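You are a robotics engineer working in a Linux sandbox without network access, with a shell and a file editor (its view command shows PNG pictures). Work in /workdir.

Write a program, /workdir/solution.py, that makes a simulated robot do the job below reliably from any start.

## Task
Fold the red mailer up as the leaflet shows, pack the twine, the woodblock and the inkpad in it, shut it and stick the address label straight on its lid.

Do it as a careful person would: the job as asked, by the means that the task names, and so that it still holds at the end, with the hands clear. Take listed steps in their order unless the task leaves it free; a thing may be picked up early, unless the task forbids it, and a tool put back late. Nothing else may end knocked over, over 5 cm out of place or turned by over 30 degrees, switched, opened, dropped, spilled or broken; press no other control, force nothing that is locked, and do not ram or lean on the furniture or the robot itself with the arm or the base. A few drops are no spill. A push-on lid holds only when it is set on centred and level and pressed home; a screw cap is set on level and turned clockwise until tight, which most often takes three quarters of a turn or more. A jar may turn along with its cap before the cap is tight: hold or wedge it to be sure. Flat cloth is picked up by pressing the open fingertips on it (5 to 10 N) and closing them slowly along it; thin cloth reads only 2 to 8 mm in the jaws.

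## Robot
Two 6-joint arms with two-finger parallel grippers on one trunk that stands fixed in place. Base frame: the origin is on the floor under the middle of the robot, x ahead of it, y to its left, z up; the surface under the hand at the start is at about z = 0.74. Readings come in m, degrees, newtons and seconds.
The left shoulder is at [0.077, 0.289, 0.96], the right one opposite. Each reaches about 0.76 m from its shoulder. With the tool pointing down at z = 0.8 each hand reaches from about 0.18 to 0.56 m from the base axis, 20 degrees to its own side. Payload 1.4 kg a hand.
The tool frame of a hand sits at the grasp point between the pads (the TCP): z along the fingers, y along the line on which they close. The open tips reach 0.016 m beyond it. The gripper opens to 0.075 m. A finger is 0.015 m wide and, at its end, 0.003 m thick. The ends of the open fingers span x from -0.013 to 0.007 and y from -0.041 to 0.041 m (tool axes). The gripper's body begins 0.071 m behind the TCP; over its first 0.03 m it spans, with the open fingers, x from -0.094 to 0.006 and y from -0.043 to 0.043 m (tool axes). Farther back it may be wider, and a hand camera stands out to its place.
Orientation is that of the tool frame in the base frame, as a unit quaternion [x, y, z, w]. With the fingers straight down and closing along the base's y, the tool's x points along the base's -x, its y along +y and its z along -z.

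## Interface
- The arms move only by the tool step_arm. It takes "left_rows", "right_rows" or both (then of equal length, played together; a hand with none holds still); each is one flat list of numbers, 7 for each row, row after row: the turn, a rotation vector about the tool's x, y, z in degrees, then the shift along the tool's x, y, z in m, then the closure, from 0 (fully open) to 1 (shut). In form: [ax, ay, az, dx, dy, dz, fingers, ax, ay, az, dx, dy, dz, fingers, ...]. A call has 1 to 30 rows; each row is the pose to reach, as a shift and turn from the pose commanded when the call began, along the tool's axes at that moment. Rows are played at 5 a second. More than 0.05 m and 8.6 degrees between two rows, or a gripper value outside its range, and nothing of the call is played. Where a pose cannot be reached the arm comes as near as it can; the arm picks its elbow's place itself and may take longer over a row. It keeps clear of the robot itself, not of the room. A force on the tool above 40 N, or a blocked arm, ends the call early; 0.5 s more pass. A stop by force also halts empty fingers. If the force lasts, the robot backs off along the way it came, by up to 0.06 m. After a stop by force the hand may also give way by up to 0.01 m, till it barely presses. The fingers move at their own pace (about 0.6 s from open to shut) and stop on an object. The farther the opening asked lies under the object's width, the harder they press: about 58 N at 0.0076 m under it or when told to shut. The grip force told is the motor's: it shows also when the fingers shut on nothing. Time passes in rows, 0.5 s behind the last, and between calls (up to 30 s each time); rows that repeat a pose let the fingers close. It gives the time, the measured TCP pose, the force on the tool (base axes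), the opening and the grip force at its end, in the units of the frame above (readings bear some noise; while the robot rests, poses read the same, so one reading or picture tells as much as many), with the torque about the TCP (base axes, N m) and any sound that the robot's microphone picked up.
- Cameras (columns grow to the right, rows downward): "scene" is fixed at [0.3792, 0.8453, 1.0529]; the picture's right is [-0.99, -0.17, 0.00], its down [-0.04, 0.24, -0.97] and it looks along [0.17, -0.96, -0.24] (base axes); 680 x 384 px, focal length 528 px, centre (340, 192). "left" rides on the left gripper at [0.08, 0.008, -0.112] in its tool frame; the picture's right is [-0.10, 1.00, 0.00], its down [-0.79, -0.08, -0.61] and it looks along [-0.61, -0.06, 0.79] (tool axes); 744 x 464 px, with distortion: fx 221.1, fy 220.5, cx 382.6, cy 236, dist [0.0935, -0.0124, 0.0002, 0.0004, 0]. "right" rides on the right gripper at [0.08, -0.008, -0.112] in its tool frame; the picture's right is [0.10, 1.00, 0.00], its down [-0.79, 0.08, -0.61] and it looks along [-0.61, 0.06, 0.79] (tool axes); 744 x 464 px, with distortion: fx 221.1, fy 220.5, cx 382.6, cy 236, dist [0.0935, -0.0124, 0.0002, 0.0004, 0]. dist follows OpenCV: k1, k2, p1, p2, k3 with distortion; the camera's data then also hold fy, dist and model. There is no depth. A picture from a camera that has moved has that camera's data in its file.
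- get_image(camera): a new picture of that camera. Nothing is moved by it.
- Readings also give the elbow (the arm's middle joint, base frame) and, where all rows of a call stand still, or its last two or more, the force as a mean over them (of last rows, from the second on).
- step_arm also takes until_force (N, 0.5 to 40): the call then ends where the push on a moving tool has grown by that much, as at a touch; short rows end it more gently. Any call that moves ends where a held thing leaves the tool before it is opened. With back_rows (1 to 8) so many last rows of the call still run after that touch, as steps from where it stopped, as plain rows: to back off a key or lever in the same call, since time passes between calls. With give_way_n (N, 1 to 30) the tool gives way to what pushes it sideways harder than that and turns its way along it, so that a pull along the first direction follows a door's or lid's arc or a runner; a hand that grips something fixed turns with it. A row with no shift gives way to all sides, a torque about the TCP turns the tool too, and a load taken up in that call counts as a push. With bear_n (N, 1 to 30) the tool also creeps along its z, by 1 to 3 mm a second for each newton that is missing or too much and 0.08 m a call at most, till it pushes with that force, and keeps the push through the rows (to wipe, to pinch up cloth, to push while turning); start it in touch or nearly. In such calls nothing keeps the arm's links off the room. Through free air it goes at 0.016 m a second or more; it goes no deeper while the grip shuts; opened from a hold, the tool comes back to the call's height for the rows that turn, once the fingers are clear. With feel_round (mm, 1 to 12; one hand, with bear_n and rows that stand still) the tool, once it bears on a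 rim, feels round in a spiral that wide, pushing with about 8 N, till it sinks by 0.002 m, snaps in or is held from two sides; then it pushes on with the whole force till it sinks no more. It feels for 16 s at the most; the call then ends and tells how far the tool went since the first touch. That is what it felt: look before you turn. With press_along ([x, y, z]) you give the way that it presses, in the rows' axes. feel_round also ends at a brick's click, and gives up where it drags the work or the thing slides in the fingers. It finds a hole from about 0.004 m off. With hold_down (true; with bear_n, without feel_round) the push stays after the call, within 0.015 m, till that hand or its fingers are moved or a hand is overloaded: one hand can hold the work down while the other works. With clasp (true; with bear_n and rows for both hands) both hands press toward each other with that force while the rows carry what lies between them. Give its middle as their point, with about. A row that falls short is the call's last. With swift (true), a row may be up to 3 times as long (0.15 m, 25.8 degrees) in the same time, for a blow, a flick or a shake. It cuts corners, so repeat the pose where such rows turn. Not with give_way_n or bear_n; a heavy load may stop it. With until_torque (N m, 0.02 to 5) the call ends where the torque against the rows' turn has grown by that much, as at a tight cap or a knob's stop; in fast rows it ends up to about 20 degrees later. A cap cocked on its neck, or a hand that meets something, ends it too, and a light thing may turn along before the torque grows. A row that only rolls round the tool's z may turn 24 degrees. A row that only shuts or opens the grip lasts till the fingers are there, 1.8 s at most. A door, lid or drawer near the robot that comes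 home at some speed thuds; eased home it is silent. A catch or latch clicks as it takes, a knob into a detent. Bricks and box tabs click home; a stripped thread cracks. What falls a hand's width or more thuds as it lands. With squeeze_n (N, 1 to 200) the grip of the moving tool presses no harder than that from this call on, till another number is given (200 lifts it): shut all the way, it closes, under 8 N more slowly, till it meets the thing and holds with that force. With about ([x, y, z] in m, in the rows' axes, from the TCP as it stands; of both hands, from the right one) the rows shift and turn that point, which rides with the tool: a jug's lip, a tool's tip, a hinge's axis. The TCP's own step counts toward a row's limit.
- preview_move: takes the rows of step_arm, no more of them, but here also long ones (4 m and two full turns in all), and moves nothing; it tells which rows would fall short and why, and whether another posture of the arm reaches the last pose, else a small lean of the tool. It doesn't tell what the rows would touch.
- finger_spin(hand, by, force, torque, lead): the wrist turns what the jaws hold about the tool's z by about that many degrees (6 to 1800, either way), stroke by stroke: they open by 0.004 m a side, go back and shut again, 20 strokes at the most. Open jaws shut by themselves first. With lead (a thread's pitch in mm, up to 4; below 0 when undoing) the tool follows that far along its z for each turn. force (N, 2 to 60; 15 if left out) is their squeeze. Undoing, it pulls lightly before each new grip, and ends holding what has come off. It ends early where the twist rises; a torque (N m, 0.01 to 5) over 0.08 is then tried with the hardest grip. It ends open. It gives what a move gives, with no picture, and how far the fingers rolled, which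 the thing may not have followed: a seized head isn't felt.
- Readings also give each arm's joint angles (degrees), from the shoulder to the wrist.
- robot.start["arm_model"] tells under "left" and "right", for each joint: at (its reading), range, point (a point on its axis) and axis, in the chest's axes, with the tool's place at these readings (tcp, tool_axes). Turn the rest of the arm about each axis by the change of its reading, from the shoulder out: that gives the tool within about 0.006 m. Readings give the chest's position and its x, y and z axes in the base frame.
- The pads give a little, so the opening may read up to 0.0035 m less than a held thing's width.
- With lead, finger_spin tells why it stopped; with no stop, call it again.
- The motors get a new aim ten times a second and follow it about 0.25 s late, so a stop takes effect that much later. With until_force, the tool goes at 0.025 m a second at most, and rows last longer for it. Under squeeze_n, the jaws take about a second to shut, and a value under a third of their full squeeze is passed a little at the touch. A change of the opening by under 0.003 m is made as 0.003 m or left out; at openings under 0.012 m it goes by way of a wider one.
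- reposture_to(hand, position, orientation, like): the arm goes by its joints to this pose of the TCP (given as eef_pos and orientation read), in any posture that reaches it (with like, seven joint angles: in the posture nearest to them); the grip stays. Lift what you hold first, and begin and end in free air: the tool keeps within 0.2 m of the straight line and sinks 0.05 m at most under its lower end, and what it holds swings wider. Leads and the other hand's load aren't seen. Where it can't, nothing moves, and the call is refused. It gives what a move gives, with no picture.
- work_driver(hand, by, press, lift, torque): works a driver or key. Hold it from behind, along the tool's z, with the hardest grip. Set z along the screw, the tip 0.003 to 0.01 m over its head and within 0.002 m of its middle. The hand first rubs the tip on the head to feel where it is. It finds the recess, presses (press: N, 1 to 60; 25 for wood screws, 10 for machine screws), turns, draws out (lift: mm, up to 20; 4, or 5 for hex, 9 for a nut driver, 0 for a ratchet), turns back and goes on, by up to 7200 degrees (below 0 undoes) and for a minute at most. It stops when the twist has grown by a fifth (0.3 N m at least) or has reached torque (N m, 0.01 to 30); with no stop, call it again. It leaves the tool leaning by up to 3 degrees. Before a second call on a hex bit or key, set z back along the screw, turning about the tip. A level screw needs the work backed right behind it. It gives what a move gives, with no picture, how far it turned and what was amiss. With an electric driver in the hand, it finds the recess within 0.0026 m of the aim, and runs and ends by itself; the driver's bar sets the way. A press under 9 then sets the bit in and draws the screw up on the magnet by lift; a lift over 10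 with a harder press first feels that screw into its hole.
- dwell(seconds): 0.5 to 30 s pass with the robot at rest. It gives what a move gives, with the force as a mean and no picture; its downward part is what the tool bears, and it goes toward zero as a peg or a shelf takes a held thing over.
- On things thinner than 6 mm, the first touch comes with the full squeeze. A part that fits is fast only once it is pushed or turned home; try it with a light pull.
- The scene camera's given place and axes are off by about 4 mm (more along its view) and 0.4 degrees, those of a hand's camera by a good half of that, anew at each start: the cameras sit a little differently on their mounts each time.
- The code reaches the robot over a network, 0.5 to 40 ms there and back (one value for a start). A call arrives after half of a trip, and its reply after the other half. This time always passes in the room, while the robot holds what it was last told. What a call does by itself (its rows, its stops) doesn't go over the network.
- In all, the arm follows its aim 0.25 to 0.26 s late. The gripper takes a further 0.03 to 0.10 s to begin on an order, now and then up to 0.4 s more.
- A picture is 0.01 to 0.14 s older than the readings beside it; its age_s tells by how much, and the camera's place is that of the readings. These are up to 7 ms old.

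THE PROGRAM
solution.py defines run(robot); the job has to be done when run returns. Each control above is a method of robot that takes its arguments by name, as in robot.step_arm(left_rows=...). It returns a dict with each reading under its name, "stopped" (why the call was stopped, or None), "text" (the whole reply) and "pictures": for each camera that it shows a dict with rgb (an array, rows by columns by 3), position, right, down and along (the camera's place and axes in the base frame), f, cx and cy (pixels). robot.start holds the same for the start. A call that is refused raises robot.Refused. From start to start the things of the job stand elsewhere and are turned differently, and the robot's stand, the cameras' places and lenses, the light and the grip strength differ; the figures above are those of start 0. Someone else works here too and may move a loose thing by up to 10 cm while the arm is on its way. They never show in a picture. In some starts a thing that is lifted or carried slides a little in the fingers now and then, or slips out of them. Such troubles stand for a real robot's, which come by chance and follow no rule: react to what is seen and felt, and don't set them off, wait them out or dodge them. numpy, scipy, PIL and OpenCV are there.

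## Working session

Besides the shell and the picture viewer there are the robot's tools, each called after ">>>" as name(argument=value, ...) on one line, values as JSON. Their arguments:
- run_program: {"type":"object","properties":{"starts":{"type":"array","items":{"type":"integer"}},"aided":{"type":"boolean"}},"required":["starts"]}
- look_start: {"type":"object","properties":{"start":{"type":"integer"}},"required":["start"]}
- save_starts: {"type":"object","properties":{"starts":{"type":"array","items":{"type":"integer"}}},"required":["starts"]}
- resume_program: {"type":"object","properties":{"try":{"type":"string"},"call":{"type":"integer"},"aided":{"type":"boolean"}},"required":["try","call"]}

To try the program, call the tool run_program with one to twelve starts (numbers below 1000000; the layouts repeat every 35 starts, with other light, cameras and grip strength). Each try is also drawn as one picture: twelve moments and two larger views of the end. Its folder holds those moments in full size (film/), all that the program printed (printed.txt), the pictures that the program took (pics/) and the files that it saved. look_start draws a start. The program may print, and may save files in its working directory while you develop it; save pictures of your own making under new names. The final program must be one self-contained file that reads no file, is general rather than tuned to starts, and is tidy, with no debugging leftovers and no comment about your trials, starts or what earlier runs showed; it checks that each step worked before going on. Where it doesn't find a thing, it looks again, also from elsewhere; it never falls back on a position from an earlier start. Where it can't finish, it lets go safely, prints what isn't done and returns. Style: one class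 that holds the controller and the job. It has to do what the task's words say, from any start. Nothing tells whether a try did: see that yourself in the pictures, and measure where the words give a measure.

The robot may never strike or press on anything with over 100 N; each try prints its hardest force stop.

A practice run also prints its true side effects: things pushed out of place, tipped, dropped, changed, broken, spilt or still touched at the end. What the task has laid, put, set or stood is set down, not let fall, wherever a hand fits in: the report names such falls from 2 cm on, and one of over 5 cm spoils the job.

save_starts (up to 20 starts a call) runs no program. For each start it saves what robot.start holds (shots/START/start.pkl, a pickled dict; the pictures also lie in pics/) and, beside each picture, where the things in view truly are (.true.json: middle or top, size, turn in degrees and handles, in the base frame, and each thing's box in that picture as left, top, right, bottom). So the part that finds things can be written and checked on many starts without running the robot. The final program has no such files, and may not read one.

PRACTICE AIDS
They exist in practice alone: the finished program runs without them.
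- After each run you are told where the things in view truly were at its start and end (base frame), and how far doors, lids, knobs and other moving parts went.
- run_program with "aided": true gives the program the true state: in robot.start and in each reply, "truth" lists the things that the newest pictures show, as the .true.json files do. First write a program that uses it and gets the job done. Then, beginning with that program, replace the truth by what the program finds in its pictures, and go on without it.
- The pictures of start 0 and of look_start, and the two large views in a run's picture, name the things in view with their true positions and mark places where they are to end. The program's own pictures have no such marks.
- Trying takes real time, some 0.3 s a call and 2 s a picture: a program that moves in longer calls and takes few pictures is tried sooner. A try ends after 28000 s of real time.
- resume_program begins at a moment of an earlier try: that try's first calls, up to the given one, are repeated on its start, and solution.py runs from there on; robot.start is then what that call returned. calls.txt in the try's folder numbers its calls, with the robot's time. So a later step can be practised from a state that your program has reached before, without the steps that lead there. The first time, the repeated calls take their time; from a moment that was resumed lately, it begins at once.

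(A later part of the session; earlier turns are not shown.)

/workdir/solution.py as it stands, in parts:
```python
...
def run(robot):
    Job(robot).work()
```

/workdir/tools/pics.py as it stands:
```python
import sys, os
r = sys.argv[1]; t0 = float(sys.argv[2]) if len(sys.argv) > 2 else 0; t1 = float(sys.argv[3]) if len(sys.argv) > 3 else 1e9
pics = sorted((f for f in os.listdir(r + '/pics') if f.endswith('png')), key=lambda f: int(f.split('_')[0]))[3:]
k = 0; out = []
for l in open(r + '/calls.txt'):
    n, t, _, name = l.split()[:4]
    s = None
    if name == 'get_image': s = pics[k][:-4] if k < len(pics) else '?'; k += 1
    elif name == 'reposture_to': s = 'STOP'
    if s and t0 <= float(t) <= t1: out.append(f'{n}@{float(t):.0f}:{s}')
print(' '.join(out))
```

View /tmp/inside.png

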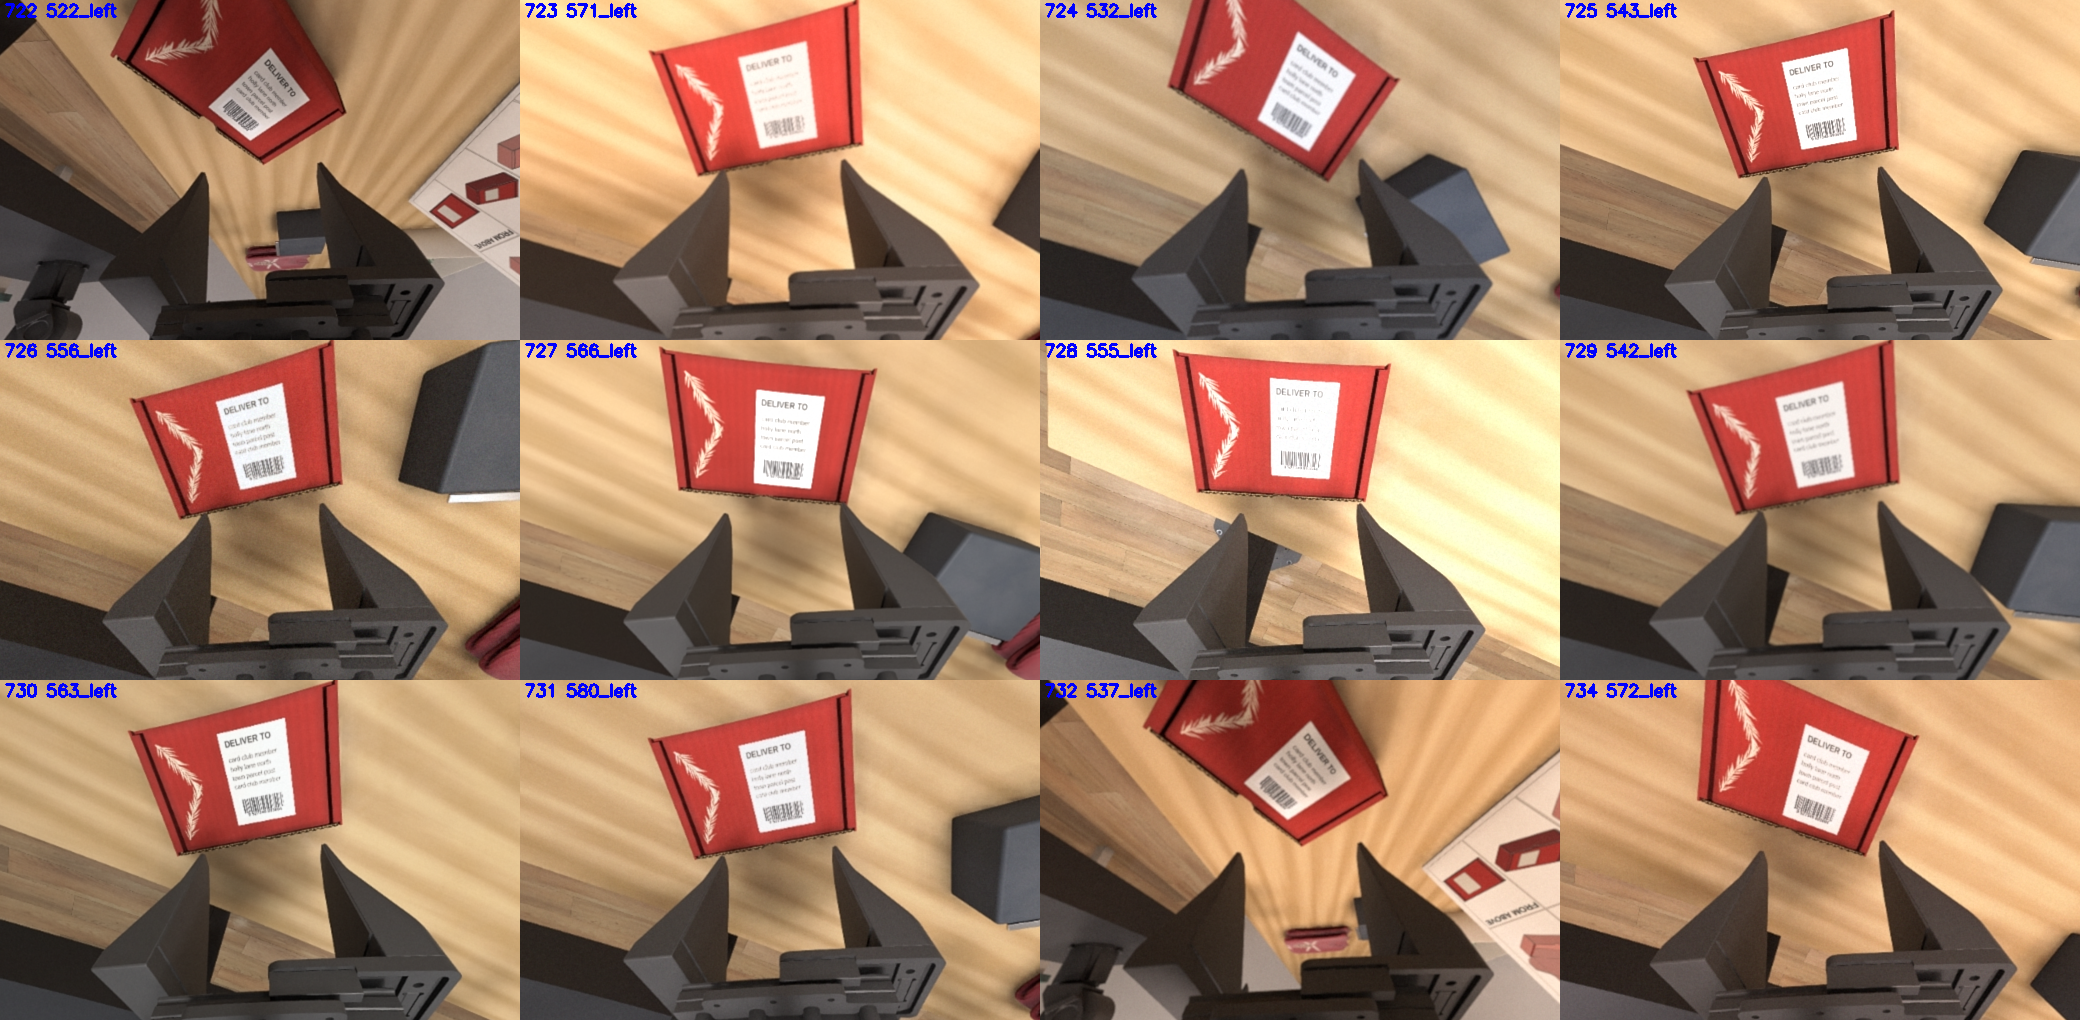

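```bash
cd /workdir && cat > /tmp/m2.py <<'E'
import glob, subprocess, cv2, numpy as np
ims=[]
for d in sorted(glob.glob('runs/123_start*')):
    toks=subprocess.run(['python3','tools/pics.py',d,'400','900'],capture_output=True,text=True).stdout.split()
    P=[(int(t.split('@')[0]),t.split(':')[1],int(t.split('@')[1].split(':')[0])) for t in toks if 'STOP' not in t]
    end=P[-1][2]
    groups=[]
    for n,s,t in P:
        if t>end-170: break
        if groups and n==groups[-1][-1][0]+1: groups[-1].append((n,s))
        else: groups.append([(n,s)])
    tri=[g for g in groups if len(g)==3 and not any('scene' in s for _,s in g)]
    g=tri[-1]; print(d,g)
    im=cv2.imread(f'{d}/pics/{g[0][1]}.png')[0:340,120:640].copy()
    cv2.putText(im,d[-3:]+' '+g[0][1],(4,16),0,0.55,(255,0,0),2); ims.append(im)
cv2.imwrite('/tmp/inside.png',np.vstack([np.hstack(ims[i:i+4]) for i in range(0,12,4)]))
E
python3 /tmp/m2.py; cat runs/123_start*/printed.txt | head; for d in runs/123_start*; do cmp $d/solution.py solution.py || echo DIFF; done
```

```text
runs/123_start722 [(361, '403_left'), (362, '404_left'), (363, '405_right')]
runs/123_start723 [(413, '455_left'), (414, '456_left'), (415, '457_right')]
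runs/123_start724 [(389, '429_left'), (390, '430_left'), (391, '431_right')]
runs/123_start725 [(384, '427_left'), (385, '428_left'), (386, '429_right')]
runs/123_start726 [(399, '438_left'), (400, '439_left'), (401, '440_right')]
runs/123_start727 [(394, '434_left'), (395, '435_left'), (396, '436_right')]
runs/123_start728 [(395, '438_left'), (396, '439_left'), (397, '440_right')]
runs/123_start729 [(385, '426_left'), (386, '427_left'), (387, '428_right')]
runs/123_start730 [(397, '439_left'), (398, '440_left'), (399, '441_right')]
runs/123_start731 [(421, '463_left'), (422, '464_left'), (423, '465_right')]
runs/123_start732 [(370, '411_left'), (371, '412_left'), (372, '413_right')]
runs/123_start734 [(410, '454_left'), (411, '455_left'), (412, '456_right')]
```

View /tmp/inside.png

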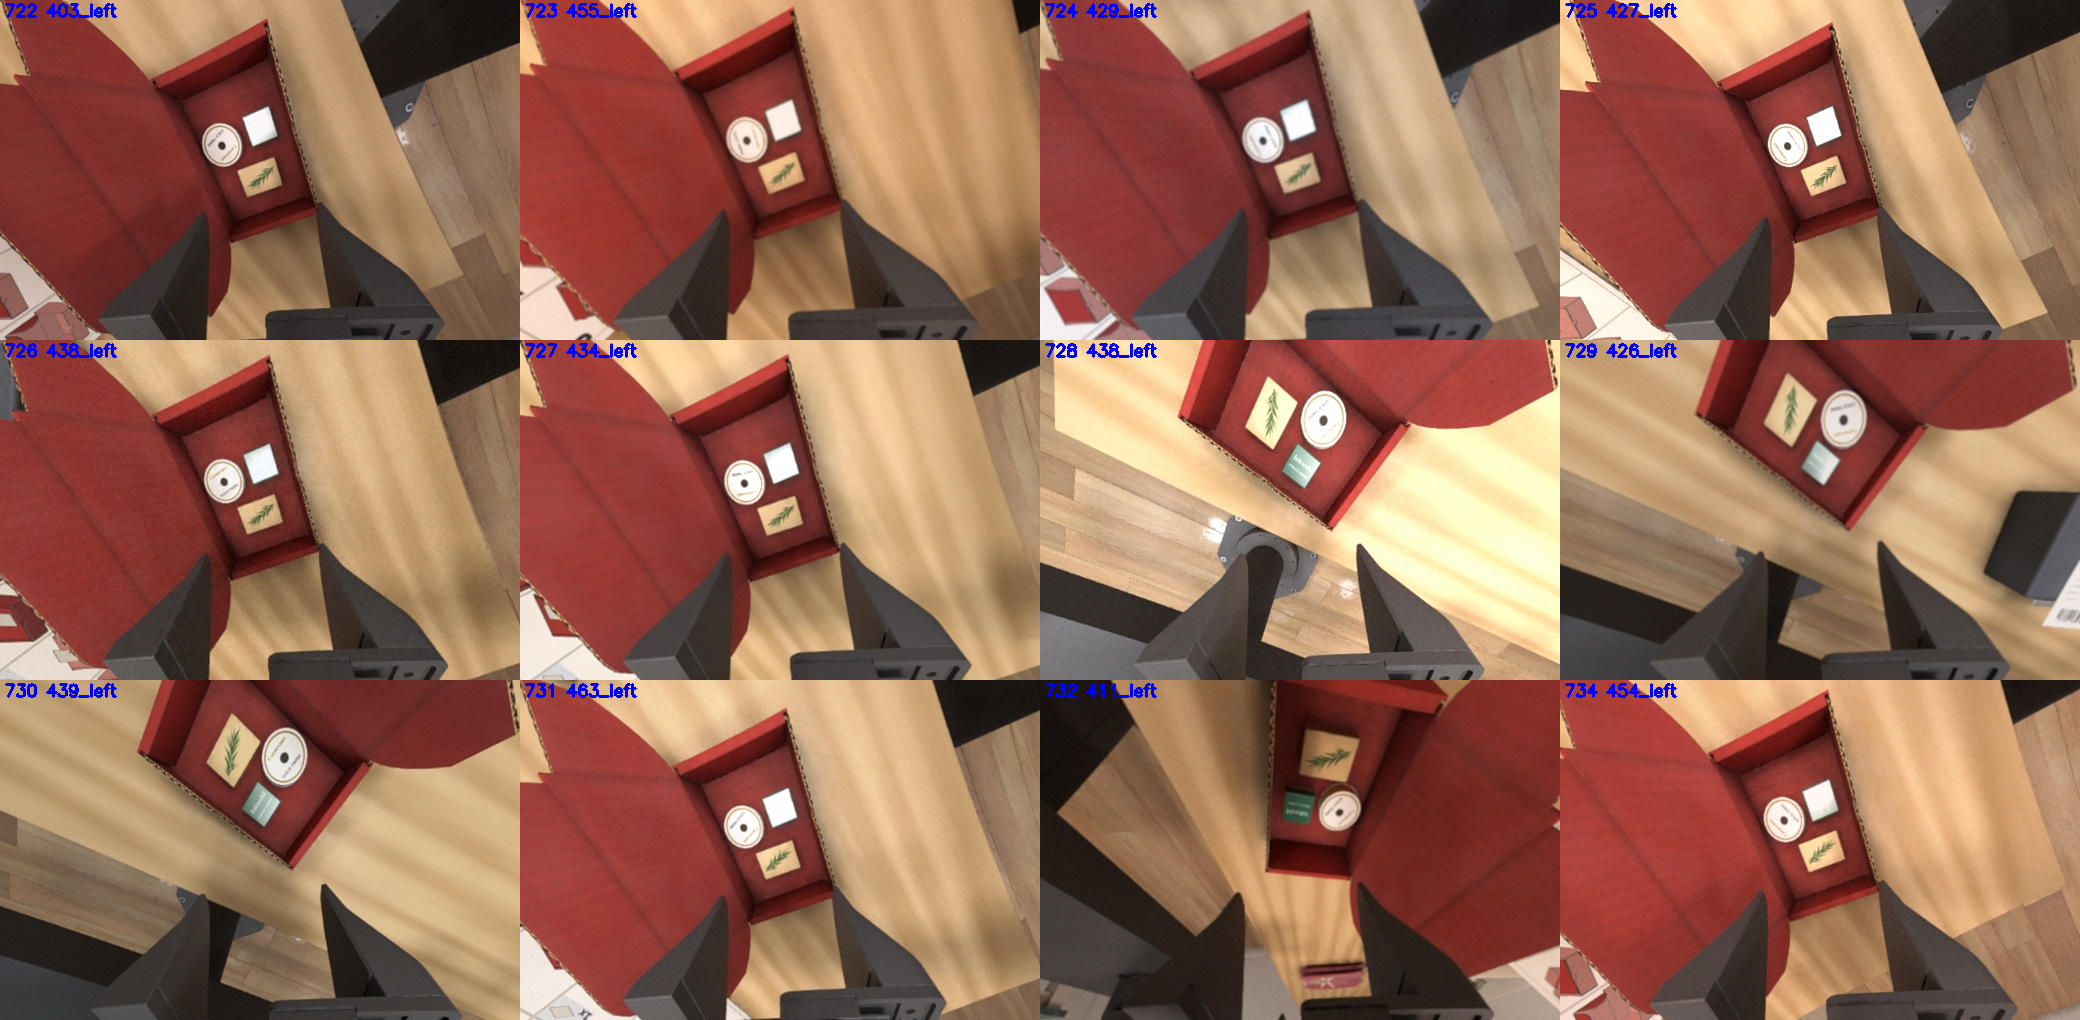

